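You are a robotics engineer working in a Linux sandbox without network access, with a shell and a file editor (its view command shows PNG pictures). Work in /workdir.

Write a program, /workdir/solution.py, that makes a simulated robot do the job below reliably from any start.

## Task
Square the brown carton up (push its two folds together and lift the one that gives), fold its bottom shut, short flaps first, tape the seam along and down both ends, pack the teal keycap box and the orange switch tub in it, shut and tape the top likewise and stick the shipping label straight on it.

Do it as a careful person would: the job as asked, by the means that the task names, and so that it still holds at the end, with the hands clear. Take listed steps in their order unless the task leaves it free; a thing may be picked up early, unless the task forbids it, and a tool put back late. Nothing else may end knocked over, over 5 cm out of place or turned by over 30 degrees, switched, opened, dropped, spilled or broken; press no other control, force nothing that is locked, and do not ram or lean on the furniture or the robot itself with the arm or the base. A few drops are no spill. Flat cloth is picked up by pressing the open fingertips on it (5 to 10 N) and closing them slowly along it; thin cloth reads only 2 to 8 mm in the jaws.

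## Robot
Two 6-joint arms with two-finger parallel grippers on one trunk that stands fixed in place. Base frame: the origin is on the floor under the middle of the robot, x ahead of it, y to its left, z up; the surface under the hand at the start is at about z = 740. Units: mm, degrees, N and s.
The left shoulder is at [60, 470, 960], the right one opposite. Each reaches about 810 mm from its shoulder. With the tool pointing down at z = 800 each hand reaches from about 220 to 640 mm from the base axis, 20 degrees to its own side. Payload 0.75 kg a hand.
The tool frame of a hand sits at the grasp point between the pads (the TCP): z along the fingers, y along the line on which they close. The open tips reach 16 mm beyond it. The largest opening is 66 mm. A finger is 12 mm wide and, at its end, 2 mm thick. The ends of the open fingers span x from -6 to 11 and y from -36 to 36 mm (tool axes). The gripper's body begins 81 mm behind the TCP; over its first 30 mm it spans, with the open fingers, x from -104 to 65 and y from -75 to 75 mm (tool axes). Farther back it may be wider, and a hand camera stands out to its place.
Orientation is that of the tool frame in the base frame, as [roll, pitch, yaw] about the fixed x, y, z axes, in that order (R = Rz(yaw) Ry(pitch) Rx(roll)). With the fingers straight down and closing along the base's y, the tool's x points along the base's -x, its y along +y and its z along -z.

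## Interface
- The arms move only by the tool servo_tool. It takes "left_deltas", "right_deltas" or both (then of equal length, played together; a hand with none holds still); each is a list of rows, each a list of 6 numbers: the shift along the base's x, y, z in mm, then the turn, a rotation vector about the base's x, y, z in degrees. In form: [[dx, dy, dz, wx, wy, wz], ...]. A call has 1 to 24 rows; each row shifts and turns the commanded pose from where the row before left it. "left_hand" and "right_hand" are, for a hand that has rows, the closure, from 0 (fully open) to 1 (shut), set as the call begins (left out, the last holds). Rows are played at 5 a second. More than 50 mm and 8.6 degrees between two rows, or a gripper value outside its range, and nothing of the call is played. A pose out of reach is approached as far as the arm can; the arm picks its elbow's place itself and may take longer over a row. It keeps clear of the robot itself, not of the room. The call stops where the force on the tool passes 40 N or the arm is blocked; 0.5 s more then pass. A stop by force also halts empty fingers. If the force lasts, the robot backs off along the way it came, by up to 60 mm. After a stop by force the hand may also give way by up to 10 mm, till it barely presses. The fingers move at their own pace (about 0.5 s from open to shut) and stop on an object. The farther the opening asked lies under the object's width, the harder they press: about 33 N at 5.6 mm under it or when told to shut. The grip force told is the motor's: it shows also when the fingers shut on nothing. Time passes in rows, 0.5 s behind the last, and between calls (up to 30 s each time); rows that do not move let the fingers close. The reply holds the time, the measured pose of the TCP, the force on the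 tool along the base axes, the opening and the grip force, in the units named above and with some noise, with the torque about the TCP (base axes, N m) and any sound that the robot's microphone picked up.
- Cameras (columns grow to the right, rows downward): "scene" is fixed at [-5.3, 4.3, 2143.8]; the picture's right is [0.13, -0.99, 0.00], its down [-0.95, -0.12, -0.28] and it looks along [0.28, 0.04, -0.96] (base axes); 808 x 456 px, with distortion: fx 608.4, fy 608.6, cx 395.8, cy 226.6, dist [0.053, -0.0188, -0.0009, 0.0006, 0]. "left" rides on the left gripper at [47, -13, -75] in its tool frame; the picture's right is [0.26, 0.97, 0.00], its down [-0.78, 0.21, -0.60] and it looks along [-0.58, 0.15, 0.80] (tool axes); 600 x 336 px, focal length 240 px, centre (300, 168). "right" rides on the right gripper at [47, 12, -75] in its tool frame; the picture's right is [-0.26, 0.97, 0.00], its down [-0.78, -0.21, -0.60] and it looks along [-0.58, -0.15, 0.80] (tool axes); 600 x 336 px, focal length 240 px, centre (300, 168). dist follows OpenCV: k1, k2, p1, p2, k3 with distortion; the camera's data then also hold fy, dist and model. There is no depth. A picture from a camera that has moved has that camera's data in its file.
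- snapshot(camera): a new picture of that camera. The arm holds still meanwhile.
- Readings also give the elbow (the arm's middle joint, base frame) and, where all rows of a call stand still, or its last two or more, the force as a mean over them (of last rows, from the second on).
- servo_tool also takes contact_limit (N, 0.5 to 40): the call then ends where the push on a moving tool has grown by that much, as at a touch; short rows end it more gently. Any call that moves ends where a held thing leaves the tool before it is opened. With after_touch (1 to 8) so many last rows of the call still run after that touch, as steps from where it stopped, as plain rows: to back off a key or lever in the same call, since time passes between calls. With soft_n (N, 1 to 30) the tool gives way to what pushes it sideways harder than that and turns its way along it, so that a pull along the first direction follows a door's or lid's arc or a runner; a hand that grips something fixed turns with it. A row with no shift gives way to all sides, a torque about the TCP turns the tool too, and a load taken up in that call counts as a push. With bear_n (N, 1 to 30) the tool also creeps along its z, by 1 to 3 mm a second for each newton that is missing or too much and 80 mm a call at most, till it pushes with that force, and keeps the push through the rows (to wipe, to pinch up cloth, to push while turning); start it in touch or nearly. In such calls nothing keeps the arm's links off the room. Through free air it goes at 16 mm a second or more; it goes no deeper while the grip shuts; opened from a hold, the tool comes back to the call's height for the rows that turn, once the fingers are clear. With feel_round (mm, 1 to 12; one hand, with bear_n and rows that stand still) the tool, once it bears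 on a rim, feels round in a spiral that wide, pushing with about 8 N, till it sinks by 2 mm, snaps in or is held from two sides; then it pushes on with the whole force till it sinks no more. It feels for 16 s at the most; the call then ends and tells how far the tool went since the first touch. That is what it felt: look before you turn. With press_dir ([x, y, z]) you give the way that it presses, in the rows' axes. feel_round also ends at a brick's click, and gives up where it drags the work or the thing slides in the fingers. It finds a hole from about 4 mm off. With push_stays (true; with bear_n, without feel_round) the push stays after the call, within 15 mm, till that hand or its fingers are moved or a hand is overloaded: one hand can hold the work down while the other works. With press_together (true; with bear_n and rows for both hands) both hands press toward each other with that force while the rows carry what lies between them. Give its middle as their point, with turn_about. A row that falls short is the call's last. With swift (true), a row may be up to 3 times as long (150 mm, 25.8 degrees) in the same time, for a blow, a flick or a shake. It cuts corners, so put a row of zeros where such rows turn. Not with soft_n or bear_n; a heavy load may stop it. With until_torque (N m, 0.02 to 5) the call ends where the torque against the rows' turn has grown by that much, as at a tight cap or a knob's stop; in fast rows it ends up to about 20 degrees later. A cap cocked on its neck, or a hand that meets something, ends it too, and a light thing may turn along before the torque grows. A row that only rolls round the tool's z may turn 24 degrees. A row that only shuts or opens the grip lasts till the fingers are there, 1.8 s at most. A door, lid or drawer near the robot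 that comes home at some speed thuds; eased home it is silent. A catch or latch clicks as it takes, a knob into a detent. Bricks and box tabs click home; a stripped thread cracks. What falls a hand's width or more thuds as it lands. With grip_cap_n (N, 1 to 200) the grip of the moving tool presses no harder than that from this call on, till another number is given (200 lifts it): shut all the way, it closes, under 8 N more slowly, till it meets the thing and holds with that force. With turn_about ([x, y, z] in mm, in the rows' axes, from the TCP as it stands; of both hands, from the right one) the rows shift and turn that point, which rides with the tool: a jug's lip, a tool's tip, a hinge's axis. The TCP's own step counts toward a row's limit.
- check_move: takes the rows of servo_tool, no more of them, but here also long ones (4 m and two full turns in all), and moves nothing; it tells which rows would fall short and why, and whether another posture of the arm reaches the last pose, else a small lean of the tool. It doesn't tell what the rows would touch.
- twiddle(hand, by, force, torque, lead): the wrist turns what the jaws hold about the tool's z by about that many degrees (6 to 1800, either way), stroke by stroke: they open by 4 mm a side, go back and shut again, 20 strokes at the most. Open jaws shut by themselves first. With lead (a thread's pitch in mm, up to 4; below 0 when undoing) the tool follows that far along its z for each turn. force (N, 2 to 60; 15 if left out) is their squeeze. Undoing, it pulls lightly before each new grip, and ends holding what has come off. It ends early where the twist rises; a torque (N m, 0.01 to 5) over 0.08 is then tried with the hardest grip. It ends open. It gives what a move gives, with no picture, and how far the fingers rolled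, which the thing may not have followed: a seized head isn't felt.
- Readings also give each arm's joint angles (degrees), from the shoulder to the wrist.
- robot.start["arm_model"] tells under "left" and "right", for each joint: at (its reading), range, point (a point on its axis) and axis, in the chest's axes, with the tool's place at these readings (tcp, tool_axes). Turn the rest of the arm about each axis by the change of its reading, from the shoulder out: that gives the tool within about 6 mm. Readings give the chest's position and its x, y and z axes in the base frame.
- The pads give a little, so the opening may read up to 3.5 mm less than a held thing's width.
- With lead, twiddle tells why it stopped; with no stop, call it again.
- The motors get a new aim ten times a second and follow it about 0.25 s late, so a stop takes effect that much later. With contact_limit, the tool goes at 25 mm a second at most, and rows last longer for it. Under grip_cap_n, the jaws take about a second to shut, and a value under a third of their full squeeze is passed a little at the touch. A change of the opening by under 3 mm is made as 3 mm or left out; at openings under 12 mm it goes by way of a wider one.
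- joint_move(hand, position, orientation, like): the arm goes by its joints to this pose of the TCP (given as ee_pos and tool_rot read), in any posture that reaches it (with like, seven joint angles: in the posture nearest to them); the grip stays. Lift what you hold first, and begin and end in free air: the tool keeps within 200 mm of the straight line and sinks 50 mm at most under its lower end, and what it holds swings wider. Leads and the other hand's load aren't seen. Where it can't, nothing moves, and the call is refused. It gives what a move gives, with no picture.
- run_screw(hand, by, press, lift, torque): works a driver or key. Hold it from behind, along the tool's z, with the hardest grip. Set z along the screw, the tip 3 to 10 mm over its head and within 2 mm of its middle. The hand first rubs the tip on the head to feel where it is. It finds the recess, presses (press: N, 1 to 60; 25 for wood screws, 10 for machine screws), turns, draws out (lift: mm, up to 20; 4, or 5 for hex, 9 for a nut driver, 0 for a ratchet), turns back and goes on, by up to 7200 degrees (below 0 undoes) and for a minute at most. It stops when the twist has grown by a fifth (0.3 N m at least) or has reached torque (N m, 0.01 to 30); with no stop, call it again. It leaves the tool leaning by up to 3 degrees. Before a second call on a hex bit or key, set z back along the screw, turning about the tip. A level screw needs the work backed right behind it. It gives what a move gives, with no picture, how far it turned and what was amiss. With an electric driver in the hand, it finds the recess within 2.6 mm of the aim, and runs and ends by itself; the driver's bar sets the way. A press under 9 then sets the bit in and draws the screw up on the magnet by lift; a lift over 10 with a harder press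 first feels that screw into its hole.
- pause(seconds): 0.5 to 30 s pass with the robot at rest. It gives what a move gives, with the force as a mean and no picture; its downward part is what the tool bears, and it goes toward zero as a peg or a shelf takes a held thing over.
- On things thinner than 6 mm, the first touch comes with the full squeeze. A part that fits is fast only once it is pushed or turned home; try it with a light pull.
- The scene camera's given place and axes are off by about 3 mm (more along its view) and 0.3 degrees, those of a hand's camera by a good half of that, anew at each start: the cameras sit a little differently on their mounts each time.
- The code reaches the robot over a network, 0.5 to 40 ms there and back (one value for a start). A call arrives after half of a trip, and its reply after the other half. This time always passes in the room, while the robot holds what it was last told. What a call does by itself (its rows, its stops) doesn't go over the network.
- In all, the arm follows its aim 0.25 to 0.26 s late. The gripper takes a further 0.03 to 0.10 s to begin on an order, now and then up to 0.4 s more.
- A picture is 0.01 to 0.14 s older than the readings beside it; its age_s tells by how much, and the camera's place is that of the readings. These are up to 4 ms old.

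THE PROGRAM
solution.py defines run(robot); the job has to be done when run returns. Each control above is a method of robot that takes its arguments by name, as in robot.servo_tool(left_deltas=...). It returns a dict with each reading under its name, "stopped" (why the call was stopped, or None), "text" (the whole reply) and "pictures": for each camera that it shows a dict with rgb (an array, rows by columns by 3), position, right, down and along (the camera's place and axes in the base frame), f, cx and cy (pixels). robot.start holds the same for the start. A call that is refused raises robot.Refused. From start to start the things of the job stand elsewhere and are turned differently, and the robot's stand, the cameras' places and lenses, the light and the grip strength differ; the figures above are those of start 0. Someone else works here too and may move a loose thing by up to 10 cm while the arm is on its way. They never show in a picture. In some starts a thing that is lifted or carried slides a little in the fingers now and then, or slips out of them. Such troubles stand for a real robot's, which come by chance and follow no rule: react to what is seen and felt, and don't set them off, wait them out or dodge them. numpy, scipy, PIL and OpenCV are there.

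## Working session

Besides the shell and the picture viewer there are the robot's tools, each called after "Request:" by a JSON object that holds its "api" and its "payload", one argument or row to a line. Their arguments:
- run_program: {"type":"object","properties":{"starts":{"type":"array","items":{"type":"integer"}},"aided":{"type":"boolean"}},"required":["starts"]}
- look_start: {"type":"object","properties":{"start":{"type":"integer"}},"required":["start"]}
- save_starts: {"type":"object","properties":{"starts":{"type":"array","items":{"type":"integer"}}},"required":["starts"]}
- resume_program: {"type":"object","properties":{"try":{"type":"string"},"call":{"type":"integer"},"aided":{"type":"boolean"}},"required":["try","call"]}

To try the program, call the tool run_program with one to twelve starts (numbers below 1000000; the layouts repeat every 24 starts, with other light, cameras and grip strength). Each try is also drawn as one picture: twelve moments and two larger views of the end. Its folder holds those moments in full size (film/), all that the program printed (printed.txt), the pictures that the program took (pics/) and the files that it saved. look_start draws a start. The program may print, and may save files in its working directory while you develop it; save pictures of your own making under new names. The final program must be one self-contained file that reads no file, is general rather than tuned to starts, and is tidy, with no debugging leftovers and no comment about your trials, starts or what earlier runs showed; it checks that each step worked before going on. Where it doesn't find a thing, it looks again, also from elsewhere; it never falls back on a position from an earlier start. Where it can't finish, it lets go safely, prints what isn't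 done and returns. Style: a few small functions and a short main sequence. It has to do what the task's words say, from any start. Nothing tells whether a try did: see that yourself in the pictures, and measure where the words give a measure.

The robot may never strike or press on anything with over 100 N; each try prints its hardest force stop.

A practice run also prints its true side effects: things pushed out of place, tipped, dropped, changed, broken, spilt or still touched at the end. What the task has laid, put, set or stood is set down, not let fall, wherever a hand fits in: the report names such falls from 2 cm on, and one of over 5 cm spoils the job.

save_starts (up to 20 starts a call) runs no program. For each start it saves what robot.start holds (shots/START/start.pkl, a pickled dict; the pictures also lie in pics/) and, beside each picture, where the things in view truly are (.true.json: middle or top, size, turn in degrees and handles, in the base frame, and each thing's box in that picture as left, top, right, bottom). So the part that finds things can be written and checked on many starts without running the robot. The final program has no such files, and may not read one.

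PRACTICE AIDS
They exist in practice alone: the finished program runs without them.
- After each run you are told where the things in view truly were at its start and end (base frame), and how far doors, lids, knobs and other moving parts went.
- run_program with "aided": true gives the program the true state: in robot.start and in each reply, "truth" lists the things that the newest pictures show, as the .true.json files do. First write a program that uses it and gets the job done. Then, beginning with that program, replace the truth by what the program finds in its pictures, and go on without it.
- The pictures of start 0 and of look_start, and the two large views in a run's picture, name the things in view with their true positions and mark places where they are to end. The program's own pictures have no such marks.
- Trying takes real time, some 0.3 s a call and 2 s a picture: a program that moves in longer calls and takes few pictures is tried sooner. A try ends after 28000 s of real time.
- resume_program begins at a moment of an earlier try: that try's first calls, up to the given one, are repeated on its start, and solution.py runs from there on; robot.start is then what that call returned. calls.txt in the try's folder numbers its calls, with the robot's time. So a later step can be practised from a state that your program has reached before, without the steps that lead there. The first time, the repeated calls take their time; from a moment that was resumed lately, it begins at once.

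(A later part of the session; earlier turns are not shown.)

```bash
cd /workdir; cat s2/g_tape.py s2/h_main.py s2/z_dev.py
```

```text
# ---------------------------------------------------------------- taping

ROLLER = vec(142, -51, 30)
GUN_GRASP = pose((-35, -17, 24), aim(-UP, (0, -1, 0)))
GUN_SHAPE = ([(35 + 40 * cos(a), 8 + 40 * sin(a), z, 15) for a in range(0, 360, 36) for z in (14, 44)]
             + [(x, -18, 29, 18) for x in (-140, -110, -80)] + [(142, -51, z, 13) for z in (12, 46)])
GUN_SIDE = dashed(vec((-37.5, -37.5, 70.5, 148.5, 142, 101, -37.5), (-32.5, 24.5, 24.5, -46.5, -57, -45.5, -32.5), -1),
                  vec((-45, -153, -153, -45), (-29, -29, -8, -8), 12), circle(35, 8, 5, 54)[2:12], circle(35, 8, 4, 37)[2:8])
UNFLIPPED, FLIPPED = vec(25, -18, 88, 0, 35, -10), vec(25, -18, 108, 0, -17, -10)  # postures with the gun hanging high up

# Along the seam: where the roller is (x, z), how the gun leans, and the push (x, z).
UP_THE_NEAR_END = [(-117, -20, -10, 3.5, 3), (-117, 0, -15, 3, 3)]
ONTO_THE_TOP = [(-113, 11, -20, 2, 2), (-103, 15, -22, 1, 0), (-85, 12, -22, 1, -6)]
ALONG_THE_TOP = [(-40, 12, -15, 1, -10), (20, 12, 0, 1, -10), (80, 12, 0, 1, -10)]
DOWN_THE_FAR_END = [(100, 12, 15, 1, -8), (118, 13, 35, 1, -3), (130, 0, 55, 0, 0), (130, -42, 60, 0, 0),
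                    (120, -42, 60, -3, 0), (119, -50, 58, -3, 0)]
CUTTING = [(119, -50, lean, -3, 0) for lean in (42, 36, 30)]


def gun_pose(x, z, lean):
    """The hanging gun in the frame of the carton's top, with its roller at x and z."""
    return tip_at(vec(x, 0, z), aim((0, 1, 0), (-cos(lean), 0, sin(lean))), ROLLER)


STROKE = np.array([gun_pose(*at) for at in ((-128, -42, -6), (-85, 12, -22), (40, 12, 0), (130, 0, 55), (130, -50, 60), (150, -50, 35))])


def holding_poses():
    """Choices for the open right hand that holds both long flaps down at the seam."""
    x, tilt, way = combinations((20, 40, 60), range(10, 36, 5), (0, 15, 30))
    return tip_at(vec(x, 0, 0), rot_z(way) @ rot_y(180 - tilt))[x - 3 * tilt * cos(2 * way) > -15]


def taping_scores(rig, sites):
    needs = []
    for top in (UPRIGHT, UPSIDE_DOWN):
        carton = Carton(np.eye(4), top)
        pinches = [[pinch_pose(carton, angle, spin) for angle in (-10, 42)] for spin in (1, -1)]
        needs += [(rig.left, raised(STROKE, top)[None] @ GUN_GRASP, {"flipped": True, "held": in_tool(GUN_GRASP, GUN_SHAPE), "opening": 22}),
                  (rig.right, raised(np.array(pinches), -TABLE), {}),
                  (rig.right, np.stack([raised(holding_poses(), top + up) for up in (0, 60)], 1), {"opening": OPEN})]
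    cramped = np.maximum(25 - np.minimum(footprint_gaps(rig, sites, 109, 79), origin(sites)[:, 0] - rig.edge - 65), 0)
    return site_scores(rig, sites, needs, cramped + remoteness(sites, 395, 10, 29, 4))


def rising_way(rig, place, grasp=GUN_GRASP):
    """Poses in which the left hand swings the gun round and upright.

    Carried level, the gun would turn in the fingers, so its nose stays on the table until it nearly hangs."""
    lying, shares = place @ GUN_GRASP, np.linspace(0, 1, 10)
    way, tilt = -np.sign(joints(1, lying)[5]), 65 * shares
    x, y, yaw = np.linspace((*origin(lying)[:2], yaw_of(place)), (rig.edge / 2 + 300, 415 - 25 * way, 125 * way - 8), 10).T
    handles = pose(vec(x, y, TABLE + 183 * sin(tilt) + 24 * cos(tilt) + tilt / 8), rot_z(yaw) @ rot_y(tilt))
    poses = handles @ pose(-origin(GUN_GRASP)) @ stepped(GUN_GRASP, difference(GUN_GRASP, grasp) * shares[:, None])
    return [*poses, shifted(poses[-1], (-40, 0, 230)), forward(1, UNFLIPPED)]


def hold_gun(arm, grasp):
    arm.hold(in_tool(grasp, GUN_SHAPE), 4.0, apply(inverse(grasp), (20, 0, 28)), apply(inverse(grasp), ROLLER))


def take_gun(rig):
    """Pick the gun up by its handle and let it hang from the hand. Returns where it lay."""
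    arm = rig.left

    def plan(place):
        twists = np.arange(-14, 15, 2)
        choices = place @ pose(origin(GUN_GRASP), rot_z(twists) @ GUN_GRASP[:3, :3])
        return [choices[(np.abs(twists) + 99 * (room(arm.joints(choices)) < 4)).argmin()]]

    grasp, = approach(rig, arm, GUN, plan)
    rig.move({arm: raised(grasp, 45)}, grips={arm: 50})
    rig.settle(arm)
    rig.move({arm: grasp}, step=10)
    rig.grip({arm: 0})
    check_grip(arm, GUN, 22)
    hold_gun(arm, GUN_GRASP)
    place = grasp @ inverse(GUN_GRASP)
    try:
        rig.follow({arm: rising_way(rig, place)[1:]}, step=20, turn=5)
        check_grip(arm, GUN, 22)
    finally:
        if abs(arm.opening - 22) > 6:
            arm.hold()
    del rig.places[GUN]
    rig.jump(arm, FLIPPED)
    return place


def put_gun_back(rig, place, grasp):
    arm, way = rig.left, rising_way(rig, place, grasp)
    try:
        travel(rig, {arm: forward(arm.side, FLIPPED)})
        rig.jump(arm, UNFLIPPED)
        rig.follow({arm: way[-2::-1]}, step=15, turn=4)
    finally:
        arm.hold()
        rig.places[GUN] = place
    rig.grip({arm: 50})
    rig.move({arm: raised(way[0], 100)})


def fit_gun(hand_pose, views):
    """The hand's pose on the gun, which may have slid and turned in the fingers, and how well that fits the views."""
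    def grasps(p):
        return pose(origin(GUN_GRASP) + p[..., 3:], rot_y(-p[..., 0]) @ rot_x(p[..., 1]) @ rot_z(p[..., 2]) @ GUN_GRASP[:3, :3])

    def model(p):
        return placed(hand_pose @ inverse(grasps(p)), GUN_SIDE), None

    fits = [fit(views, model, (turn, 0, 0, 0, 0, 0), (12, 5, 4, 12, 8, 12), ((0, 3, 4, 5), range(6))) for turn in (-10, 5, 20, 35)]
    best, quality = max(fits, key=lambda found: found[1])
    return grasps(best), quality


def measure_gun(rig):
    """Where the hand is on the hanging gun, as the other hand's camera shows it."""
    arm, frame = rig.left, rig.carton.frame
    travel(rig, {arm: frame @ gun_pose(-165, 70, -6) @ GUN_GRASP})
    gun, views = arm.pose @ inverse(GUN_GRASP), []
    for way in (122, 55):
        views += views_from(rig, {rig.right: vantage(rig, rig.right, apply(gun, (40, 0, 29)), 270, (55, 65, 75),
                                                     yaw_of(frame) + way + vec(-6, 0, 6))})[1:]
    grasp, quality = fit_gun(arm.pose, views)
    gun_note(rig, grasp, quality)  # DEV
    if quality < 0.2:
        raise Failed("the tape gun does not show in the hand")
    hold_gun(arm, grasp)
    return grasp


def hold_flaps(rig):
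    """Press both long flaps shut with the open right hand."""
    arm, carton = rig.right, rig.carton
    gun = block(carton.frame @ gun_pose(-90, 12, -22), (-153, -60, 0), (150, 60, 58))
    choices = carton.frame @ holding_poses()
    T = best_poses(rig, arm, np.stack([choices, raised(choices, 70)], 1), [carton.blocks(range(4)) + [gun]], OPEN)[0]
    travel(rig, {arm: raised(T, 75)}, OPEN)
    rig.move({arm: raised(T, 55)})
    rig.settle(arm)
    rig.move({arm: (raised(T, 20), -12 * UP)}, step=6)
    rig.move({arm: (T, -20 * UP)}, step=6, grips={arm: 56})
    seam = dashed([(0, 0, 0), (107, 0, 0)], length=3)
    found, quality = fit([View(rig, arm)], lambda p: (placed(carton.frame @ level(*p.T, 0), seam), None), (0, 0, 0), (0, 6, 3))
    log('seam', found, round(quality, 2), 'height', origin(arm.pose)[2] - origin(T)[2])  # DEV
    if abs(origin(arm.pose)[2] - origin(T)[2]) > 12 or quality < 0.25 or abs(found[1] + 50 * sin(found[2])) > 8:
        raise Failed("the long flaps do not press shut")
    carton.flaps[:] = 90
    return T


def press(rig, arm, points, obstacles, force, tilts=(10, 20, 30, 40)):
    """Press on some points in turn with the shut fingertips, and stay on the last."""
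    axes = best_axes(rig, arm, lambda axes: [tip_at(point + up * UP, axes) for up in (0, 40) for point in points[::3]],
                     [obstacles] * 2 * len(points[::3]), tilts)
    travel(rig, {arm: tip_at(points[0] + 40 * UP, axes)}, 0)
    for point in points:
        rig.follow({arm: [raised(arm.target, 15)] * (point is not points[0]) + [tip_at(point + 12 * UP, axes)]})
        rig.move({arm: (tip_at(point, axes), -force * UP)}, step=6)


def run_tape(rig, grasp):
    """Lay tape up the near end, along the seam and down the far end, and cut it."""
    (left, right), carton = rig.arms, rig.carton

    def lead(stations, step=6, swerve=0):
        frame = rig.carton.frame @ pose((-121, 0, 0), rot_z(swerve)) @ pose((121, 0, 0))
        for x, z, lean, forward_push, upward_push in stations:
            rig.move({left: pushing(frame, gun_pose(x, z, lean) @ grasp, forward_push, 0, upward_push)}, step=step)
            tape_note(rig, grasp, (x, z, lean))  # DEV

    held = hold_flaps(rig)
    lead([(-140, 20, -6, 0, 0), (-130, -42, -6, 0, 0)], step=15)
    if origin(left.pose)[2] > origin(left.target)[2] + 18:
        raise Failed("the tape gun does not get down beside the carton")
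    rig.settle(left)
    rig.heard = ""
    for swerve in (0, 3, -3, 6, -6):
        lead([(-118, -42, -6, 4, 0)], swerve=swerve)
        if "rip" in rig.heard:
            break
    else:
        raise Failed("the tape does not catch on the carton")
    lead(UP_THE_NEAR_END, swerve=swerve)
    lead(ONTO_THE_TOP)
    rig.move({right: raised(held, 60)}, step=12)
    rig.move({right: shifted(held, 60 * UP - 170 * carton.frame[:3, 1])})
    lead(ALONG_THE_TOP, step=10)
    press(rig, right, [apply(carton.frame, (-50, -45, 0))], carton.blocks(range(4)) + arm_blocks(left), 10, (20, 30, 40, 45))
    lead(DOWN_THE_FAR_END)
    rig.heard = ""
    lead(CUTTING)
    log('cut:', rig.heard)  # DEV
    lead([(150, -50, 35, 0, 0), (160, 90, 10, 0, 0)], step=10)
    rig.move({right: raised(right.pose, 60)})


def tape_seam(rig):
    if room(joints(1, rig.carton.frame @ STROKE @ GUN_GRASP, flipped=True)).min() < 11:
        swivel(rig)
    fold_long_flaps(rig)
    park(rig, rig.right)
    place, grasp = take_gun(rig), GUN_GRASP
    try:
        grasp = measure_gun(rig)
        run_tape(rig, grasp)
    except Failed:
        withdraw(rig)
        raise
    finally:
        park(rig, rig.right)
        put_gun_back(rig, place, grasp)
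    if observe(rig).flaps[[LEFT, RIGHT]].min() < 65:
        raise Failed("the tape does not hold the flaps")


# ---------------------------------------------------------------- turning the carton over and packing it

def side_pose(side, gap, spin, tilt):
    """An open hand against a long wall, in a frame in the middle of the carton."""
    return tip_at(vec(0, side * (75 + gap), 0), rot_y(spin) @ aim((0, -side, 0), (1, 0, 0)) @ rot_y(tilt))


def turning_way(start, end, turn):
    """Frames of the carton's middle as it is lifted, turned by an angle and set down, with the angles turned."""
    angles = np.r_[[0] * 4, np.linspace(0, turn, 9), turn, turn]
    lifts = np.r_[108, 138, 155, 170, [175] * 9, 74, 60] if turn else np.r_[130, [140] * 13, 128]
    shares = np.r_[0, np.linspace(0, 1, 4), [1] * 10]
    return raised(stepped(start, difference(start, end) * shares[:, None]), lifts) @ pose(axes=rot_y(-angles)), angles


def turning_choices(side, way, angles):
    spin, tilt = combinations(range(0, 360, 15), (-12, 12))
    stations = [(0, 40, 120), (0, 40, 0), *((i, 0, 0) for i in range(0, len(way), 2)), (-1, 40, 0), (-1, 40, 120)]
    return np.stack([raised(way[i], up) @ side_pose(side, gap, spin, tilt * cos(angles[i])) for i, gap, up in stations], 1), spin, tilt


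def turning_site(rig):
    sites = level(*combinations(np.arange(max(rig.edge + 100, 320), 440, 20), range(-30, 160, 20), (-10, 0, 10)))
    needs = [(arm, turning_choices(arm.side, *turning_way(np.eye(4), np.eye(4), 180))[0], {"opening": OPEN}) for arm in rig.arms]
    cramped = np.maximum(20 - footprint_gaps(rig, sites, 125, 79), 0)
    return sites[site_scores(rig, sites, needs, cramped + remoteness(sites, *origin(rig.carton.frame)[:2], 0, 4)).argmax()]


def take_between(rig, site, turn):
    """Take the upside-down carton between both hands by its long walls and set it down at a site, turned over or not."""
    way, angles = turning_way(raised(rig.carton.frame, -UPSIDE_DOWN), site, turn)
    holds = {}
    for arm in rig.arms:
        choices, spins, tilts = turning_choices(arm.side, way, angles)
        best = best_of(rig, arm, choices, (), OPEN)
        holds[arm] = spins[best], tilts[best]

    def both(i, gap=0, push=0, up=0):
        return {arm: (raised(way[i], up) @ side_pose(arm.side, gap, spin, tilt * cos(angles[i])), -arm.side * push * way[i][:3, 1])
                for arm, (spin, tilt) in holds.items()}

    travel(rig, poses_of(both(0, 40, up=120)), OPEN)
    rig.follow(together([both(0, 35), both(0, 8)]))
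    rig.follow(together([both(0), both(0, push=11)]), step=5)
    rig.follow(together([both(i, push=11) for i in range(1, len(way) - 1)]), step=15, turn=6, batch=12)
    rig.follow(together([both(-1, push=11), both(-1, 6, up=2)]), step=5)
    rig.follow(together([both(-1, 40, up=2), both(-1, 40, up=120)]), step=15)
    rig.carton = Carton(site, UPRIGHT) if turn else Carton(site, UPSIDE_DOWN, 0, rig.carton.flaps)
    observe(rig)


def turn_over(rig):
    site = turning_site(rig)
    way = turning_way(raised(rig.carton.frame, -UPSIDE_DOWN), site, 180)
    if min(margins(rig, arm, turning_choices(arm.side, *way)[0], (), OPEN).max() for arm in rig.arms) < 5:
        take_between(rig, site, 0)
    take_between(rig, site, 180)


def spread_long_flaps(rig):
    for _ in range(3):
        if rig.carton.flaps[[LEFT, RIGHT]].max() < -25:
            return
        push_flaps(rig, {rig.left: LEFT, rig.right: RIGHT}, -85, 4)
        observe(rig)
    raise Failed("the long flaps do not stay spread")


def pack(rig, name):
    floor = raised(rig.carton.frame, 10 - UPRIGHT)
    if name == KEYCAPS:
        y, goals = -24, [pose((x, 0, 3), rot_x(-8) @ rot_z(turn)) for x in (-20, 0, 20) for turn in (0, 180)]
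    else:
        y, goals = 38, [pose((x, 0, 0), rot_z(turn)) for x in (-25, 0, 25) for turn in range(0, 360, 15)]
    carry(rig, rig.right, name, floor @ shifted(np.array(goals), (0, y, 0)), 120 * UP - y * floor[:3, 1], spare=10)
    del rig.places[name]


# ---------------------------------------------------------------- the label

def label_pinches():
    """Choices for the right hand on the end of the label that hangs over the feeder, in the label's frame."""
    return np.array([tip_at(vec(-36, y, 0), rot_z(turn) @ rot_y(tilt) @ aim((1, 0, 0), (0, 0, spin)))
                     for y, turns in ((0, (-20, 0, 20)), (-22, (20, 35, 50))) for turn in turns
                     for tilt in (25, 30, 35) for spin in (1, -1)])


def laying_pose(pinch, angle, up=0, back=0):
    """The hand that holds the label by one end while the other end lies in its place."""
    return shifted(pinch, (86 - 86 * cos(angle) - back, 0, 86 * sin(angle) + up))


def take_label(rig):
    """Peel the label off its feeder. Returns the hand's pose on the label and the label's goal."""
    arm, carton = rig.right, rig.carton
    at = raised(rig.places[LABEL], 75)
    label = raised(locate(rig, LABEL, views_from(rig, {arm: vantage(rig, arm, origin(at), 230, (0, 15, 30))})), 75)
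    goals, pinches = zip(*itertools.product([carton.frame, carton.frame @ pose(axes=rot_z(180))], label_pinches()))
    back = pose((0, 0, -45))
    choices = [[label @ pinch, label @ pinch @ back, goal @ laying_pose(pinch, 6), label @ shifted(pinch, (-32, 0, 80)),
                goal @ laying_pose(pinch, 44, 35), goal @ laying_pose(pinch, 6, 50, 60)] for goal, pinch in zip(goals, pinches)]
    best = best_of(rig, arm, choices, [carton.blocks()] * 4, 14, [LABEL])
    pinch, before, _, peeled, *_ = choices[best]
    travel(rig, {arm: raised(before, 40)}, 22)
    rig.move({arm: before})
    rig.settle(arm)
    rig.move({arm: pinch}, step=6)
    rig.settle(arm)
    rig.grip({arm: 0})
    rig.move({arm: peeled}, step=6, batch=4)
    return pinches[best], goals[best]


def stick_label(rig):
    (left, right), carton = rig.arms, rig.carton
    pinch, goal = take_label(rig)

    def laying(angle, up=0, back=0):
        return goal @ laying_pose(pinch, angle, up, back)

    right.hold(in_tool(pinch, [(x, 0, -x / 2 - 20, 35) for x in (0, 30)]))
    travel(rig, {right: laying(44, 35)})
    right.hold()
    rig.move({right: laying(44, 12)})
    rig.settle(right)
    rig.follow({right: [laying(44), laying(30, back=1), laying(18, back=2), laying(6, back=3)]}, step=5, batch=4)
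    press(rig, left, [apply(goal, (28, 0, 0))], carton.blocks(range(4)) + hand_blocks(laying(6)), 8)
    rig.grip({right: 12})
    rig.move({right: laying(6, 4, 40)}, step=5)
    rig.move({right: laying(6, 50, 60)})
    park(rig, right)
    rig.move({left: raised(left.target, 40)})
    spots = [(0, 0), (-38, 0), (-38, 26), (0, 26), (38, 26), (38, -26), (0, -26), (-38, -26)]
    press(rig, left, [apply(goal, (x, y, 0)) for x, y in spots], carton.blocks(range(4)), 8)
    rig.move({left: raised(left.target, 60)})


# ---------------------------------------------------------------- the job

def clear_table(rig):
    for name in sorted((KEYCAPS, TUB), key=lambda name: origin(rig.places[name])[1]):
        persist(rig, set_aside, name)
    park(rig, rig.right)


def fold_flaps(rig):
    tuck_short_flaps(rig)
    swivel(rig)
    fold_long_flaps(rig)


def fill(rig):
    swivel(rig)
    spread_long_flaps(rig)
    for name in (KEYCAPS, TUB):
        if name in rig.places:
            park(rig, rig.left)
            pack(rig, name)
    observe(rig)


STEPS = [survey, clear_table, square_up, fold_flaps, tape_seam, turn_over, fill, fold_flaps, tape_seam, stick_label, park]

import pickle, os, glob, inspect, time, traceback
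np.set_printoptions(suppress=True, linewidth=250, precision=1)
START = int(os.getcwd().split('start')[-1]) if 'start' in os.getcwd() else -1
class D: last = {}; said = (); calls = 0; truth = None; known = {}; t = 0; pics = []; gauge = np.eye(4); pairs = []; extra = {}; rows = []
def log(*a):
    with open('log.txt', 'a') as f: print(*a, file=f)
SKIP = ('pick_best', 'site_scores', 'better_site', 'vantage', 'approach', 'ask', 'play', 'follow', 'move', 'grip', 'wait', 'settle', 'travel', 'best_of', 'best_poses', 'best_axes', 'views_from', 'persist', '__init__', 'lead', 'plan', 'jump', 'g')
def where():
    f = inspect.currentframe().f_back.f_back
    while f.f_code.co_name in SKIP or f.f_code.co_name.startswith('<'): f = f.f_back
    return '%s:%d' % (f.f_code.co_name, f.f_lineno)
def tstate():
    T = {t['name']: t for t in D.truth or []}
    return ' '.join(''.join(w[0] for w in n.split()[2:]) + '=%d' % t['now'] for n, t in sorted(T.items()) if 'now' in t and abs(t['now']) > 3)
def note(rig, r, args):
    arms = [a for a in rig.arms if a.name + '_deltas' in args or args.get('hand') == a.name]
    s = ' #%d %s ' % (D.calls, where())
    for a in arms: s += '%s%s e%s F%s w%.1f ' % (a.name[0], np.int32(origin(a.pose)), np.int32(np.rint(difference(a.target, a.pose)[:3])), np.int32(r[a.name + '_ft_force']), a.opening)
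    for t in D.truth or []:
        if rig.left.weight and t['name'] == 'blue tape gun': s += 'slip%s ' % np.int32(np.rint(true_slip(rig, t)[0]))
    for t in D.truth or []:
        n = t['name']
        if 'centre' in t and n.split()[-1] in ('box', 'tub', 'gun', 'carton', 'feeder', 'wall'):
            if n in D.last and norm(np.subtract(t['centre'], D.last[n][0])) > 30 and abs(t['centre'][2] - D.last[n][0][2]) < 3 and not any(len(a.held) for a in rig.arms if norm(origin(a.pose) - t['centre']) < 120) and where().split(':')[0] not in ('slide_flat', 'swivel', 'stand_up', 'take_between', 'push_folds') and n not in D.said:
                log('MOVED', n, D.last[n], t['centre'], '#%d' % D.calls, where(), [np.int32(origin(a.pose) - D.last[n][0]) for a in rig.arms]) if D.calls - D.last[n][1] < 4 and (not n.endswith('wall') or n.split()[-2] == 'back') else 0
            D.last[n] = t['centre'], D.calls
    extra = [l for l in r['text'].split('\n') if not l.startswith(('left', 'right', 'chest', 't:', 'truth', 'stops so far', 'stopped in row'))]
    log(s, ('STOP ' + r['stopped'][:120]) if r['stopped'] else '', extra or '', tstate())
def keep(rig, v):
    D.pics.append(dict(cam=v.name, rgb=cv2.imencode('.jpg', v.rgb, [cv2.IMWRITE_JPEG_QUALITY, 97, cv2.IMWRITE_JPEG_SAMPLING_FACTOR, cv2.IMWRITE_JPEG_SAMPLING_FACTOR_444])[1], pose=v.pose, focal=v.focal, centre=v.centre, dist=v.dist, where=where(),
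        q={a.name: a.q + a.offsets for a in rig.arms}, opening={a.name: a.opening for a in rig.arms}, truth=D.truth, call=D.calls, gauge=D.gauge, carton=rig.carton and (rig.carton.top, rig.carton.state()), view=v if len(D.pics) < 19 else None))
    log(' #%d PIC %d %s' % (D.calls, len(D.pics) - 1, v.name))
def plan_note(arm, scores): log(' ' * int(scores.max() > 3) + 'plan', where(), arm.name[0], round(scores.max()))
def route_note(arm, way, margin):
    if margin < 0 or len(way) > 1: log(' ' * int(margin >= 0) + 'route', where(), arm.name[0], len(way), round(margin))
def site_note(rig, sites, score, cost, needs, but):
    i = score.argmax(); log('site', where(), origin(sites[i])[:2], round(yaw_of(sites[i])), 'margins', [round(margins(rig, a, sites[i] @ c, but=but, **d).max()) for a, c, d in needs], 'score', round(score[i]), 'here', round(score[0]))
def trouble_note(step, trouble): log('TROUBLE', step.__name__, str(trouble)[:95], '#%d' % D.calls, [(f.name, f.lineno) for f in traceback.extract_tb(trouble.__traceback__) if f.name not in SKIP][-2:])
def true_place(T, name):
    if name == FLAT: t = T['brown carton inside']; return level(*t['top'][:2], t['yaw']) @ pose((75, 40, 0))
    t = T[{KEYCAPS: 'teal keycap box', TUB: 'orange switch tub', GUN: 'blue tape gun', LABEL: 'shipping label'}[name]]
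    return level(*t['centre'][:2], t['yaw'] + 90 * (name == LABEL))
def find_note(rig, name, match, guess, found, quality):
    s = 'find %s m%.2f q%.2f %s %d' % (name, match, quality, np.int32(origin(found)[:2]), yaw_of(found))
    try:
        T = true_place(D.known, name); E = inverse(D.gauge @ T) @ found
        s += ' err %s %.1f' % (origin(E)[:2], 0 if name == TUB else wrap(yaw_of(E), 180 if name == KEYCAPS else 360))
        if len(D.pairs) < 5:
            D.pairs.append((origin(T), origin(found)))
            if len(D.pairs) == 5:
                a, b = np.array(D.pairs).transpose(1, 0, 2)
                p = least_squares(lambda p: (apply(level(*p, 0), a) - b).ravel(), [0, 0, 0], loss='soft_l1', f_scale=2); D.gauge = level(*p.x, 0); s += ' gauge %s res %s' % (p.x, norm(p.fun.reshape(-1, 3)))
    except KeyError: pass
    log(s)
def true_state(K, guess, gauge):
    """x, y, yaw, skew, flaps of the standing carton; None if it does not stand"""
    c = {}
    for n, t in K.items():
        w = n.split()
        if n == 'brown carton':
            if abs(t['tilt'] - 90) > 12 or abs(t['foot_top_z'][1] - t['foot_top_z'][0] - 95) > 20: return None
            c['front'] = t['centre']
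        elif n.endswith('wall'): c[w[2]] = t['centre']
        elif n.endswith('flap'): c.setdefault(w[2], t['pivot'])
    if len(c) < 3: return None
    c = {n: apply(gauge, p)[:2] for n, p in c.items()}
    for a, b, e, f in (('left', 'right', 'front', 'back'), ('right', 'left', 'front', 'back'), ('front', 'back', 'left', 'right'), ('back', 'front', 'left', 'right')):
        if a not in c: c[a] = c[e] + c[f] - c[b]
    yaw = guess + wrap(bearing(*(c['left'] - c['right'])) - guess, 180); mid = sum(c.values()) / 4
    skew = -wrap(bearing(*(c['front'] - c['back'])) - yaw - 90, 180); frame = level(*mid, yaw); flaps = np.full(4, np.nan)
    for n, t in K.items():
        if n.endswith('flap') and t['pivot'][2] > 825:
            p = apply(inverse(frame), apply(gauge, t['pivot'])); flaps[round(bearing(p[0] / 107, p[1] / 77) / 90) % 4] = t['now']
    return np.r_[mid, yaw, skew, flaps]
TRUTH = False
def carton_note(rig, c, quality):
    s = 'carton #%d P%d q%.2f %s' % (D.calls, len(D.pics) - 3, quality, np.int32(np.rint(c.state())))
    t = true_state({t['name']: t for p in D.pics[-3:] for t in p['truth'] or []}, yaw_of(rig.carton.frame), D.gauge)
    D.pics[-1]['fit'] = c.state(), quality, t
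    log(s, '' if t is None else 'true %s' % np.round(t))
    if t is None or not TRUTH: return c, quality
    t = np.where(np.isnan(t), c.state(), t)
    return Carton(level(*t[:3]), c.top, t[3], t[4:]), 1
def true_slip(rig, t):
    c, h = apply(D.gauge, [t['centre'], t['handles'][0]]); T = rig.left.pose
    G = lambda p: shifted(GUN_GRASP, (p[1], 0, p[2])) @ pose((0, 0, 0), rot_y(p[0]))
    r = least_squares(lambda p: np.r_[(apply(T @ inverse(G(p)), [(0, 0, 29), (-93, -17, 29)]) - [c, h]).ravel(), p[1] * .1, p[2] * .1], [0, 0, 0])
    return r.x, G(r.x)
def gun_note(rig, grasp, quality):
    s = 'gun q%.2f %s' % (quality, difference(GUN_GRASP, grasp))
    if 'blue tape gun' in D.known: x, G = true_slip(rig, D.known['blue tape gun']); s += ' true %s roller err %s' % (x, apply(G @ inverse(grasp), ROLLER) - ROLLER)
    log(s)
def tape_note(rig, grasp, want):
    T = inverse(rig.carton.frame) @ rig.left.pose @ inverse(grasp); log(' roller', want, apply(T, ROLLER).round(), round(bearing(-T[2, 0], -T[0, 0])))
class Counting:
    def __init__(s, robot): s._r = robot; s.start = robot.start; s.Refused = robot.Refused; D.truth = robot.start.get('truth'); D.known = {t['name']: t for t in D.truth or []}
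    def __getattr__(s, name):
        def g(**kw):
            D.calls += 1; r = getattr(s._r, name)(**kw); D.truth = r.get('truth', D.truth); D.t = r.get('t', D.t)
            D.known.update({t['name']: t for t in r.get('truth', [])})
            return r
        return g
def stage(rig, name, **extra):
    rig.wait(); log('== STAGE', name, 'call', D.calls, 't', round(D.t), 'cpu', round(time.process_time()))
    r = {k: v for k, v in rig.__dict__.items() if k not in ('robot', 'left', 'right', 'arms', 'carton')}
    pickle.dump(dict(name=name, step=D.step, call=D.calls, rig=r, arms=[a.__dict__ for a in rig.arms], carton=rig.carton and (rig.carton.top, rig.carton.state()), known=D.known, gauge=D.gauge, extra=extra), open('state_%.2f.pkl' % D.t, 'wb'))
def restore(rig, d):
    rig.__dict__.update(d['rig'])
    for a, v in zip(rig.arms, d['arms']): a.__dict__.update(v)
    if d['carton']: top, p = d['carton']; rig.carton = Carton(level(*p[:3]), top, p[3], p[4:])
    D.known, D.gauge, D.calls, D.extra, D.pairs, D.step = d['known'], d['gauge'], d['call'], d['extra'], [0] * 5, d['step']
def run(robot):
    robot = Counting(robot); D.step = -1
    if robot.start['t'] > 0:
        robot.start = {**robot.start, 'pictures': pickle.load(open('/workdir/shots/0/start.pkl', 'rb'))['pictures']}
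    rig = Rig(robot)
    if robot.start['t'] > 0:
        f = min(sorted(glob.glob('/workdir/runs/*_start%d/state_*.pkl' % START))[::-1], key=lambda f: round(abs(float(f[:-4].split('_')[-1]) - robot.start['t']), 1))
        log('resumed', f, robot.start['t']); restore(rig, pickle.load(open(f, 'rb')))
    try:
        if 'experiment' in globals(): experiment(rig)
        else:
            for D.step in range(D.step + 1, LAST):
                persist(rig, STEPS[D.step]); stage(rig, STEPS[D.step].__name__)
    except Failed as e: trouble_note(run, e); View(rig); View(rig, rig.left); View(rig, rig.right)
    except Exception: log('CRASH', traceback.format_exc())
    finally:
        for p in D.pics:
            v = p.pop('view'); p['pose'] = v.pose if v else p['pose']
        pickle.dump(dict(pics=D.pics), open('dump.pkl', 'wb'))
LAST = len(STEPS)
```

```bash
cd /workdir; cat s2/c_plan.py s2/e_see.py
```

```text
# ---------------------------------------------------------------- keeping clear

TIP = vec(2.5, 0, 16)


def block(T, low, high):
    """An obstacle: the box between two corners in the frame T."""
    return T @ pose(np.add(low, high) / 2), np.abs(np.subtract(high, low)) / 2


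def bar(a, b, radius):
    return block(pose(a, aim(b - a, (0.1, 1, 0.2))), (-radius, -radius, -radius), (radius, radius, norm(b - a) + radius))


def hand_blocks(T, opening=0):
    wide = opening / 2 + 22
    return [block(T, (-20, -wide, -73), (20, wide, 0)), block(T, (-22, -77, -97), (22, 77, -71)),
            block(T, (0, -28, -97), (65, 28, -68)), block(T, (-124, -26, -145), (0, 26, -92)),
            block(T, (-42, -42, -230), (42, 42, -97))]


def arm_blocks(arm):
    elbow, wrist, T = chain(arm.side, arm.q + arm.offsets)
    held = [block(T, sphere[:3] - sphere[3], sphere[:3] + sphere[3]) for sphere in arm.held]
    return [bar(shoulder(arm.side), elbow, 50), bar(elbow, wrist, 40)] + hand_blocks(T, arm.opening) + held


def hand_spheres(arm, opening):
    """Spheres (x, y, z, radius) that cover the hand, but for its fingertips."""
    finger = [(7, 4, -6, 6), (11, 9, -24, 10), (16, 13, -44, 13), (10, 13, -62, 14)]
    spheres = [(i * x, j * (y + opening / 2), z, r) for x, y, z, r in finger for i in (1, -1) for j in (1, -1)]
    spheres += [(x, y, -84, 15) for x in (-9, 9) for y in (-62, -31, 0, 31, 62)]
    spheres += [(30, -13 * arm.side, -85, 10), (51, -13 * arm.side, -82, 14), (-50, 0, -124, 14), (-80, 0, -122, 24),
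                (-102, 0, -112, 24), (-12, 0, -120, 36), (0, 0, -160, 42), (0, 0, -200, 42)]
    return np.array(spheres, float)


def distances(points, blocks):
    """How far each point is from the nearest block."""
    least = np.full(points.shape[:-1], 999.0)
    for T, half in blocks:
        x, y, z = np.moveaxis(np.abs((points - origin(T)) @ T[:3, :3]) - half, -1, 0)
        outside = np.sqrt(np.maximum(x, 0) ** 2 + np.maximum(y, 0) ** 2 + np.maximum(z, 0) ** 2)
        least = np.minimum(least, outside + np.minimum(np.maximum(np.maximum(x, y), z), 0))
    return least


def gaps(arm, q, spheres, blocks, weights=1.0):
    """The least gap that postures leave between the blocks and the forearm or some spheres on the hand."""
    elbow, wrist, T = chain(arm.side, q)
    forearm = distances(np.linspace(wrist, elbow, 6), blocks).min(0) - 35
    return np.minimum(forearm, ((distances(apply(T, spheres[:, :3]), blocks) - spheres[:, 3]) * weights).min(-1))


def surroundings(rig, but=()):
    """The furniture and the things on the table, without the carton."""
    things = [block(T, *box) for name, T in rig.places.items() if name not in but for box in THINGS[name].boxes]
    return rig.furniture + things


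def margins(rig, arm, choices, obstacles=(), opening=0, but=(), flipped=False, held=()):
    """For lists of tool poses, how clear each keeps of the joints' ends and of the obstacles, less some for strain.

    obstacles holds a list of further blocks for each of the first poses of a list."""
    q, spheres = joints(arm.side, choices, flipped), np.r_[hand_spheres(arm, opening), np.reshape(held, (-1, 4))]
    weights = np.ones(len(spheres))
    weights[:16] = 90 / (16 - spheres[:16, 2])  # a small gap will do near the fingertips
    score = np.minimum(3 * room(q).min(-1) - 12, 20)
    reached = (room(q).min(-1) > 1.5) & (np.abs(np.diff(q, axis=-2)) < 120).all((-1, -2))
    for i, near in itertools.zip_longest(range(choices.shape[-3]), obstacles, fillvalue=[]):
        score[reached] = np.minimum(score[reached], gaps(arm, q[reached, i], spheres, surroundings(rig, but) + near, weights))
    return np.where(reached, score - np.abs(np.abs(q[..., 3:]) - vec(0, 60, 0)).max(-2).sum(-1) / 60, -999)


def pick_best(arm, scores):
    plan_note(arm, scores)  # DEV
    if scores.max() < -40:
        raise Failed(f"the {arm.name} hand cannot get to where it is needed")
    return scores.argmax()


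def best_of(rig, arm, choices, *details, cost=0.0):
    """The number of the list of tool poses with the best margin."""
    return pick_best(arm, margins(rig, arm, np.asarray(choices), *details) - cost)


def best_poses(rig, arm, choices, *details, **more):
    return choices[best_of(rig, arm, choices, *details, **more)]


def tip_at(point, axes, tip=TIP):
    return pose(point - axes @ tip, axes)


def leaning(*tilts):
    """Tool axes that lean every way and are rolled every way."""
    tilt, way, spin = combinations(tilts, range(0, 360, 15), range(0, 360, 30))
    return rot_z(way) @ rot_y(180 - tilt) @ rot_z(spin)


def best_axes(rig, arm, poses_for, obstacles, tilts):
    """The best way to lean the shut hand, for the list of poses that poses_for makes of tool axes."""
    axes = leaning(*tilts)
    return axes[best_of(rig, arm, np.stack(poses_for(axes), 1), obstacles)]


def route(rig, arm, goal, opening):
    """Postures on a short and clear way to a posture, and the gap by which that way is worse than its ends."""
    blocks = surroundings(rig) + arm_blocks(rig.other(arm)) + (rig.carton.blocks() if rig.carton else [])
    spheres = np.r_[hand_spheres(arm, opening), arm.held, [(2, -opening / 2, 10, 7), (2, opening / 2, 10, 7)]]
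    start, ends = arm.posture, forward(arm.side, np.array([arm.posture, goal]))
    wanted = min(20, gaps(arm, np.array([start, goal]), spheres, blocks).min() - 1)
    for count, lift, stray in ((1, 0, 0), (30, 120, 0), (60, 220, 12), (150, 280, 30)):
        chance = np.random.default_rng(count)
        lifted = arm.joints(shifted(ends, chance.uniform((-.3, -.3, 0), (.3, .3, 1), (count, 2, 3)) * lift))
        middle = lifted.mean(1) + chance.normal(0, stray, (count, 6)) * vec(1, 1, 1, .5, .5, .5)
        ways = np.stack(np.broadcast_arrays(start, lifted[:, 0], middle, lifted[:, 1], goal), 1)
        q = np.linspace(ways[:, :-1], ways[:, 1:], 9 if lift else 16)
        clear = gaps(arm, q, spheres, blocks)
        worst = np.where(room(q[..., 1:, :]).min((0, 2)) > 0, clear.min((0, 2)) - wanted, -99)
        cost = np.abs(np.diff(ways, axis=1))[..., :5].sum((1, 2)) / 20 + np.maximum(25 - clear, 0).mean((0, 2))
        best = (cost - 20 * np.minimum(worst, 0)).argmin()
        if worst[best] >= 0:
            break
    return ways[best, 1:] if lift else [goal], min(worst[best], 0) + max(wanted - 4, 0)


def travel(rig, goals, opening=None):
    """Bring each arm in turn to its pose, round whatever is in the way, and set the fingers meanwhile."""
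    waiting = list(goals)
    for _ in range(2 * len(goals)):
        arm = waiting.pop(0)
        width = opening[arm] if isinstance(opening, dict) else opening
        way, margin = route(rig, arm, arm.joints(goals[arm]), max(width or 0, arm.opening))
        route_note(arm, way, margin)  # DEV
        if margin < -6 or waiting and gaps(arm, way[-1], hand_spheres(arm, OPEN), arm_blocks(waiting[0])) < 10:
            waiting.append(arm)
            continue
        arm.trim = np.zeros(6)
        rig.follow({arm: list(forward(arm.side, np.array(way)))}, by_joints=True, step=40, turn=7.5,
                   grips=None if width is None else {arm: width})
        if arm.adrift:
            rig.jump(arm, arm.posture)
        if not waiting:
            return
    raise Failed(f"the {waiting[0].name} arm finds no clear way")


# ---------------------------------------------------------------- fitting shapes to the edges in pictures

DIRECTIONS = 12


def edges(view):
    """For each direction in the picture, how clearly an edge runs that way at each pixel (0 to 1)."""
    lab = cv2.cvtColor(cv2.GaussianBlur(view.rgb.astype(np.float32) / 255, (0, 0), 0.8), cv2.COLOR_RGB2Lab)
    dx, dy = cv2.Sobel(lab, -1, 1, 0), cv2.Sobel(lab, -1, 0, 1)
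    found = []
    for angle in np.arange(DIRECTIONS) * 180 / DIRECTIONS:
        line = np.zeros((9, 9), np.float32)
        for along in np.arange(-4, 4.1, 0.5):
            line[round(4 + along * sin(angle)), round(4 + along * cos(angle))] += 1 / 17
        across = cv2.filter2D(cv2.addWeighted(dy, cos(angle), dx, -sin(angle), 0), -1, line)
        found.append(np.sqrt(cv2.transform(across * across, np.ones((1, 3)))))
    found = np.array(found)
    grain = np.median(found)
    found = np.maximum(found - np.roll(found, DIRECTIONS // 2, 0), 0)
    return found / (found + 2 * grain + 3) * cv2.erode(view.free, np.ones((3, 3), np.uint8))


def widened(view, pixels):
    """The view's edges, spread over some pixels, less what is usual in their neighbourhood."""
    if 0 not in view.cache:
        view.cache[0] = edges(view)
    if pixels not in view.cache:
        disc = cv2.getStructuringElement(cv2.MORPH_ELLIPSE, (pixels // 2 * 2 + 1,) * 2)
        wide = [cv2.GaussianBlur(cv2.dilate(layer, disc), (0, 0), pixels / 2) for layer in view.cache[0]]
        view.cache[pixels] = np.array([(layer - cv2.blur(layer, (20 + 4 * pixels,) * 2)) * view.free for layer in wide], np.float16)
    return view.cache[pixels]


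def behind(points, eye, panels, sizes):
    """Which points the panels hide from an eye; a panel spans y and z of its frame."""
    hidden = np.zeros(points.shape[:-1], bool)
    for frames, (width, height) in zip(inverse(panels).swapaxes(0, 1), sizes):
        p, e = apply(frames, points), apply(frames, eye)[:, None]
        met = p + (e - p) * (p[..., :1] / (p[..., :1] - e[..., :1] + 1e-9))
        hidden |= ((p[..., 0] * e[..., 0] < 0) & (np.abs(p[..., 0]) > 2) & (np.abs(met[..., 1]) < width / 2)
                   & (np.abs(met[..., 2] - height / 2) < abs(height) / 2))
    return hidden


def support(views, dashes, panels, sizes, slack):
    """For each of several sets of dashes: how much edge lies under them, and how many of them are in sight."""
    total, seen, middles = np.zeros(len(dashes)), np.zeros(len(dashes)), dashes.mean(2)
    for view in views:
        reach = norm(middles[0].mean(0) - origin(view.pose))
        maps = widened(view, max(1, round(slack * view.focal[0] / reach)))
        a, b = np.moveaxis(view.project(dashes), 2, 0)
        x, y = np.moveaxis(np.rint((a + b) / 2).astype(int), -1, 0)
        weight = np.minimum(norm(b - a) / 8, 1) * (x >= 0) * (y >= 0) * (x < maps.shape[2]) * (y < maps.shape[1])
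        if len(sizes):
            few = slice(None if len(dashes) < 100 else 1)
            weight = weight * ~behind(middles[few], origin(view.pose), panels[few], sizes)
        x, y = x.clip(0, maps.shape[2] - 1), y.clip(0, maps.shape[1] - 1)
        way = np.rint(bearing(*np.moveaxis(b - a, -1, 0)) * DIRECTIONS / 180).astype(int) % DIRECTIONS
        total += (maps[way, y, x] * weight).sum(1)
        seen += (view.free[y, x] * weight).sum(1)
    return total, seen


def fit(views, model, guess, spans, groups=((0, 1, 2),), sizes=(), doubt=lambda tries: 0):
    """The parameters near a guess under which a model's dashes lie on edges, and how well they then do (0 to 1)."""
    best, chance = np.array(guess, float), np.random.default_rng(0)
    for share, slack in ((1, 6), (.4, 4), (.2, 2), (.08, 1), (.04, 1)):
        for group in map(list, groups):
            tries = np.tile(best, (60 if len(group) == 1 else 1200 if share == 1 else 300, 1))
            tries[1:, group] += np.take(spans, group) * share * chance.uniform(-1, 1, (len(tries) - 1, len(group)))
            total, seen = support(views, *model(tries), sizes, slack)
            winner = (total - doubt(tries)).argmax()
            best = tries[winner]
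    return best, total[winner] / (seen[winner] + 10)


def dashed(*lines, length=12):
    """Lines through corners, cut into dashes."""
    runs = [np.linspace(a, b, max(2, round(norm(np.subtract(b, a)) / length) + 1)) for line in lines for a, b in zip(line, line[1:])]
    return np.concatenate([np.stack([run[:-1], run[1:]], 1) for run in runs])


def placed(frames, dashes):
    return apply(frames, dashes.reshape(-1, 3)).reshape(len(frames), -1, 2, 3)


def rectangle(x0, x1, y0, y1, z):
    return vec((x0, x1, x1, x0, x0), (y0, y0, y1, y1, y0), z)


def circle(x, y, z, radius):
    angles = np.linspace(0, 360, max(13, radius // 2))
    return vec(x + radius * cos(angles), y + radius * sin(angles), z)


# ---------------------------------------------------------------- finding the things on the table

WOOD = vec(.70, .61, .47)
COLOURS = {"wood": ((33, .25, .5), (43, .38, .9)), "brown": ((27, .38, .4), (37, .52, .69)),
           "orange": ((17, .58, .5), (29.5, 1, 2)), "teal": ((150, .18, .2), (197, 1, 2)),
           "blue": ((198, .25, .2), (240, 1, 2)), "white": ((0, 0, .62), (360, .19, 2))}

# A thing has coloured patches, further edges, marks that tell its two ends apart, and boxes that enclose it.
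Thing = collections.namedtuple("Thing", "colours patches lines marks boxes")
FLAT, KEYCAPS, TUB, GUN, LABEL = "flat carton", "keycap box", "switch tub", "tape gun", "label"
THINGS = {
    FLAT: Thing(["brown"], [rectangle(-181, 181, -120, 120, 9)], [[(-181, y, 9), (181, y, 9)] for y in (-46, 46)],
                [[(x, y, 9), (x, 2.6 * y, 9)] for x in (-32, -28) for y in (-46, 46)], [((-181, -120, 0), (181, 120, 10))]),
    KEYCAPS: Thing(["teal", "white"], [rectangle(-65, 65, -25, 25, 32)], [rectangle(-65, 65, -25, 25, 0)], [],
                   [((-65, -25, 0), (65, 25, 32))]),
    TUB: Thing(["orange"], [circle(0, 0, 62, 27)], [], [], [((-25, -25, 0), (25, 25, 62))]),
    GUN: Thing(["blue"], [circle(35, 8, 55, 37), rectangle(-153, -22, -29, -8, 46)],
               [circle(35, 8, 55, 54), circle(142, -51, 55, 12)], [],
               [((-153, -32, 0), (0, -5, 46)), ((-20, -46, 0), (90, 63, 58)), ((90, -63, 0), (154, 20, 58))]),
    LABEL: Thing(["white"], [rectangle(-50, 50, -38, 38, 75)], [], [rectangle(-26, 92, -60, 60, 75)],
                 [((-26, -60, 0), (92, 60, 75))])}


def balance(rig, views):
    """Set each camera's gains so that the table shows in its known colour."""
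    for name in {view.name for view in views}:
        table = grid((310, -400), (600, 450), TABLE, 8)
        seen = np.concatenate([view.sample(view.rgb, table).reshape(-1, 3) for view in views if view.name == name]).astype(float)
        seen = seen[seen[:, 0] > 1.08 * seen[:, 2]]
        if len(seen) > 200:
            rig.gains[name] = WOOD / np.median(seen[seen.sum(1) >= np.median(seen.sum(1))], 0)


def merit(view, points):
    """How steeply and closely a view shows each of a grid of points, if at all."""
    rays = origin(view.pose) - points
    return view.sample(view.free, points) * view.focal[0] * unit(rays)[..., 2] ** 2 / norm(rays)


def votes(rig, views, colours, points):
    """For a grid of points, the share of the views in which they have one of some colours; NaN where none shows them."""
    coloured, seen = 0, 0
    for view in views:
        if view.name in rig.gains:
            hsv = cv2.cvtColor(np.float32(cv2.blur(view.rgb, (3, 3)) * rig.gains[view.name]), cv2.COLOR_RGB2HSV)
            mask, weight = np.any([cv2.inRange(hsv, *COLOURS[colour]) for colour in colours], 0), merit(view, points) ** 2
            coloured, seen = coloured + weight * view.sample(np.float32(mask), points), seen + weight
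    return np.float32(coloured / np.where(seen > 0, seen, np.nan))


def blob(rig, views, thing, low, high, base, cell=4):
    """How well the colours of a thing match between two corners, and at what place and turn they match best."""
    size = int(max(norm(patch[:, :2]).max() for patch in thing.patches) / cell) + 5
    points = grid(np.subtract(low, size * cell), np.add(high, size * cell), base + thing.patches[0][0, 2], cell)
    own, all_of_them = (votes(rig, views, colours, points) for colours in (thing.colours[:1], thing.colours))
    likely, spilling = np.nan_to_num((own + all_of_them) / 2, nan=0.35), np.nan_to_num(all_of_them)
    found = []
    for yaw in range(0, 360, 6):
        inside = np.zeros((2 * size + 1,) * 2, np.float32)
        cv2.fillPoly(inside, [np.int32(8 * (patch @ rot_z(-yaw)[:, :2] / cell + size)) for patch in thing.patches], 1, shift=3)
        around = cv2.dilate(inside, np.ones((9, 9))) - cv2.dilate(inside, np.ones((3, 3)))
        match = (cv2.filter2D(likely, -1, inside / inside.sum()) - cv2.filter2D(spilling, -1, around / around.sum()))[size:-size, size:-size]
        found.append((match.max(), *points[size:-size, size:-size].reshape(-1, 3)[match.argmax(), :2], yaw))
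    return max(found)


def find(rig, views, name, low=(230, -450), high=(720, 720), base=TABLE):
    """Where a thing lies between two corners, on the table or at another height; None if it does not show."""
    thing = THINGS[name]
    match, *guess = blob(rig, views, thing, low, high, base)
    dashes = dashed(*thing.patches, *thing.lines)
    views = sorted(views, key=lambda view: merit(view, apply(level(*guess, base), dashes)).mean())[-4:]
    best, quality = fit(views, lambda p: (placed(level(*p.T, base), dashes), None), guess, (14, 14, 8))
    ends = level(*best[:2], best[2] + vec(0, 180), base)
    found = ends[support(views, placed(ends, dashed(*thing.marks)), None, (), 3)[0].argmax() if thing.marks else 0]
    find_note(rig, name, match, guess, found, quality)  # DEV
    return found if match > 0.37 and quality > 0.14 else None


def find_furniture(rig, views):
    """The table, the robot's platform, the wall at the left and the leaflet that leans at the back."""
    points = grid((150, -500), (800, 900), TABLE, 4)
    bare, xs, ys = np.nan_to_num(votes(rig, views, ["wood", "brown"], points)), points[0, :, 0], points[:, 0, 1]
    rig.edge = xs[(np.percentile(bare[ys < 400], 70, axis=0) > 0.4).argmax()]
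    wall = ys[np.flatnonzero(np.percentile(bare[:, xs > rig.edge], 90, axis=1) > 0.25)[-1]]
    covered = np.percentile(bare[(ys > wall - 500) & (ys < wall - 300)], 70, axis=0) < 0.3
    back = xs[np.r_[np.flatnonzero(covered & (xs > rig.edge + 350)), -1][0]]
    log('furniture', rig.edge, wall, back)  # DEV
    rig.clutter = points[::2, ::2][cv2.blur(bare, (3, 3))[::2, ::2] < 0.35]
    rig.furniture = [block(np.eye(4), (rig.edge - 5, -900, 0), (1200, 900, TABLE)),
                     block(np.eye(4), (-300, -900, 0), (175, 900, 835)),
                     block(np.eye(4), (-300, wall + 10, 0), (1200, 1200, 2000)),
                     block(pose((back - 5, 0, TABLE), rot_y(15)), (0, wall - 700, 0), (200, wall, 290))]
    rig.furniture += [block(pose(shoulder(arm.side)), (-55, -55, -130), (55, 55, 45)) for arm in rig.arms]


def vantage(rig, arm, at, distance, tilts, ways=range(0, 360, 30), rolls=range(0, 360, 30)):
    """A pose from which an arm's camera shows a point above its fingers; a way is a bearing along which it looks."""
    tilt, way, roll = combinations(tilts, ways, rolls)
    axes = rot_z(way) @ rot_y(180 - tilt) @ rot_z(roll)
    choices = pose(at - distance * axes[..., 2], axes @ rot_x(-17)) @ inverse(arm.eye)
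    return best_poses(rig, arm, choices[:, None], [rig.carton.blocks() if rig.carton else []], OPEN)[0]


def views_from(rig, poses):
    """Pictures from the scene camera and from some hands at these poses."""
    travel(rig, poses, OPEN)
    rig.wait()
    return [View(rig)] + [View(rig, arm) for arm in poses]


def overviews(rig):
    """Pictures of all of the table that the arms reach, one after another."""
    for arm, x, y in ((rig.left, 470, 520), (rig.right, 430, -290), (rig.left, 470, 230), (rig.right, 450, -50)):
        yield views_from(rig, {arm: vantage(rig, arm, vec(x, y, TABLE), 390, (0, 15, 30))})
        park(rig, arm)


def locate(rig, name, views):
    """Find a thing again near its last place; failing that, look all over the table."""
    near, stray = origin(rig.places.get(name, np.eye(4))), 300 if name == FLAT else 140
    found = find(rig, views, name, near[:2] - stray, near[:2] + stray, near[2]) if name in rig.places else None
    if found is None:
        park(rig)
        found = find(rig, sum(overviews(rig), []), name)
    if found is None:
        raise Failed(f"the {name} is not to be seen")
    rig.places[name] = found
    return found


def survey(rig):
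    views = calibrate(rig)
    for more in itertools.islice(overviews(rig), 2):
        views += more[1:]
    balance(rig, views)
    find_furniture(rig, views)
    for name in THINGS:
        found = find(rig, views, name)
        rig.places[name] = locate(rig, name, views) if found is None else found


# ---------------------------------------------------------------- the standing carton

FAR, LEFT, NEAR, RIGHT = range(4)
UPRIGHT, UPSIDE_DOWN = 98, 170  # the height of the upper flaps when shut; upside down it stands on open flaps
FLAP = 74


class Carton:
    """The standing carton: its place, its height, how far it is out of square and the angles of its upper flaps."""

    def __init__(self, place, top, skew=0, flaps=(0, 0, 0, 0)):
        self.top, self.skew, self.flaps = top, skew, np.array(flaps, float)
        self.frame = level(*origin(place)[:2], yaw_of(place), TABLE + top)
        self.sizes = [(157, 6 - top), (218, 3 - top)] * 2 + [(146, FLAP), (214, FLAP)] * 2

    def panels(self, x, y, yaw, skew, *flaps):
        """Frames of the walls and of the flaps, with x outward and y along the hinge."""
        across = 77 * vec(sin(skew), cos(skew), 0)
        hinges = [pose((107, 0, -6), rot_z(-skew)), pose(across - 3 * UP, rot_z(90)),
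                  pose((-107, 0, -6), rot_z(180 - skew)), pose(-across - 3 * UP, rot_z(270))]
        hinges = [level(x, y, yaw, TABLE + self.top) @ hinge for hinge in hinges]
        return np.stack(hinges + [hinge @ pose(axes=rot_y(-angle)) for hinge, angle in zip(hinges, flaps)], -3)

    def state(self):
        return np.r_[origin(self.frame)[:2], yaw_of(self.frame), self.skew, self.flaps]

    def flap(self, which, angle):
        return self.panels(*self.state())[which] @ pose(axes=rot_y(-angle))

    def blocks(self, which=range(8)):
        frames = self.panels(*self.state())
        return [block(frames[i], (-2, -self.sizes[i][0] / 2, 0), (2, self.sizes[i][0] / 2, self.sizes[i][1])) for i in which]

    def model(self, states):
        frames, dashes = self.panels(*states.T), []
        for i, (width, height) in enumerate(self.sizes):
            outline = rectangle(0, height, -width / 2, width / 2, 2 * (i < 4))[:, ::-1]
            dashes.append(placed(frames[:, i], dashed(outline[:4] if i > 3 else np.roll(outline[:4], 1, 0))))
        return np.concatenate(dashes, 1), frames

    def fitted(self, views, shift, turn, skew, flaps):
        def doubt(states):
            angles = states[:, 4:]
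            return (8 * (1 - np.exp(-((angles - self.flaps) / 20) ** 2)) + np.maximum(angles - 92, 0)).sum(1)

        groups = [(0, 1, 2), (0, 1, 2, 3), (3,)] + [(4,), (5,), (6,), (7,)] * bool(flaps)
        state, quality = fit(views, self.model, self.state(), (shift, shift, turn, skew, *[flaps] * 4), groups, self.sizes, doubt)
        return Carton(level(*state[:3]), self.top, state[3], state[4:]), quality

    def sought(self, views, skew=5, flaps=90):
        """The carton as some views show it, even if it has been moved, and how well it fits them."""
        found = [self.fitted(views, 25, 10, skew, flaps)]
        if found[0][1] < 0.235:
            states = self.state() + np.random.default_rng(0).uniform(-1, 1, (16, 1500, 8)) * vec(190, 190, 60, 0, 0, 0, 0, 0)
            scores = np.array([support(views, self.model(some)[0], None, (), 9)[0] for some in states])
            hopeful = states.reshape(-1, 8)[np.argsort(-scores.ravel())[:60]]
            while len(hopeful) and len(found) < 6:
                found.append(Carton(level(*hopeful[0, :3]), self.top, self.skew, self.flaps).fitted(views, 22, 10, skew, flaps))
                hopeful = hopeful[norm(hopeful - hopeful[0]) > 25]
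        return max(found, key=lambda pair: pair[1])


def observe(rig, skew=5):
    """Look at the carton from both sides and bring what is known of it up to date."""
    for distance, ways in ((400, (75, 90, 105)), (440, (45, 60))):
        at = origin(rig.carton.frame) - 15 * UP
        views = views_from(rig, {arm: vantage(rig, arm, at, distance, (35, 45), np.multiply(ways, -arm.side)) for arm in rig.arms})
        carton, quality = rig.carton.sought(views, skew)
        carton, quality = carton_note(rig, carton, quality)  # DEV
        if quality > 0.2:
            rig.carton = carton
            return carton
    raise Failed("the carton is not to be seen standing")
```

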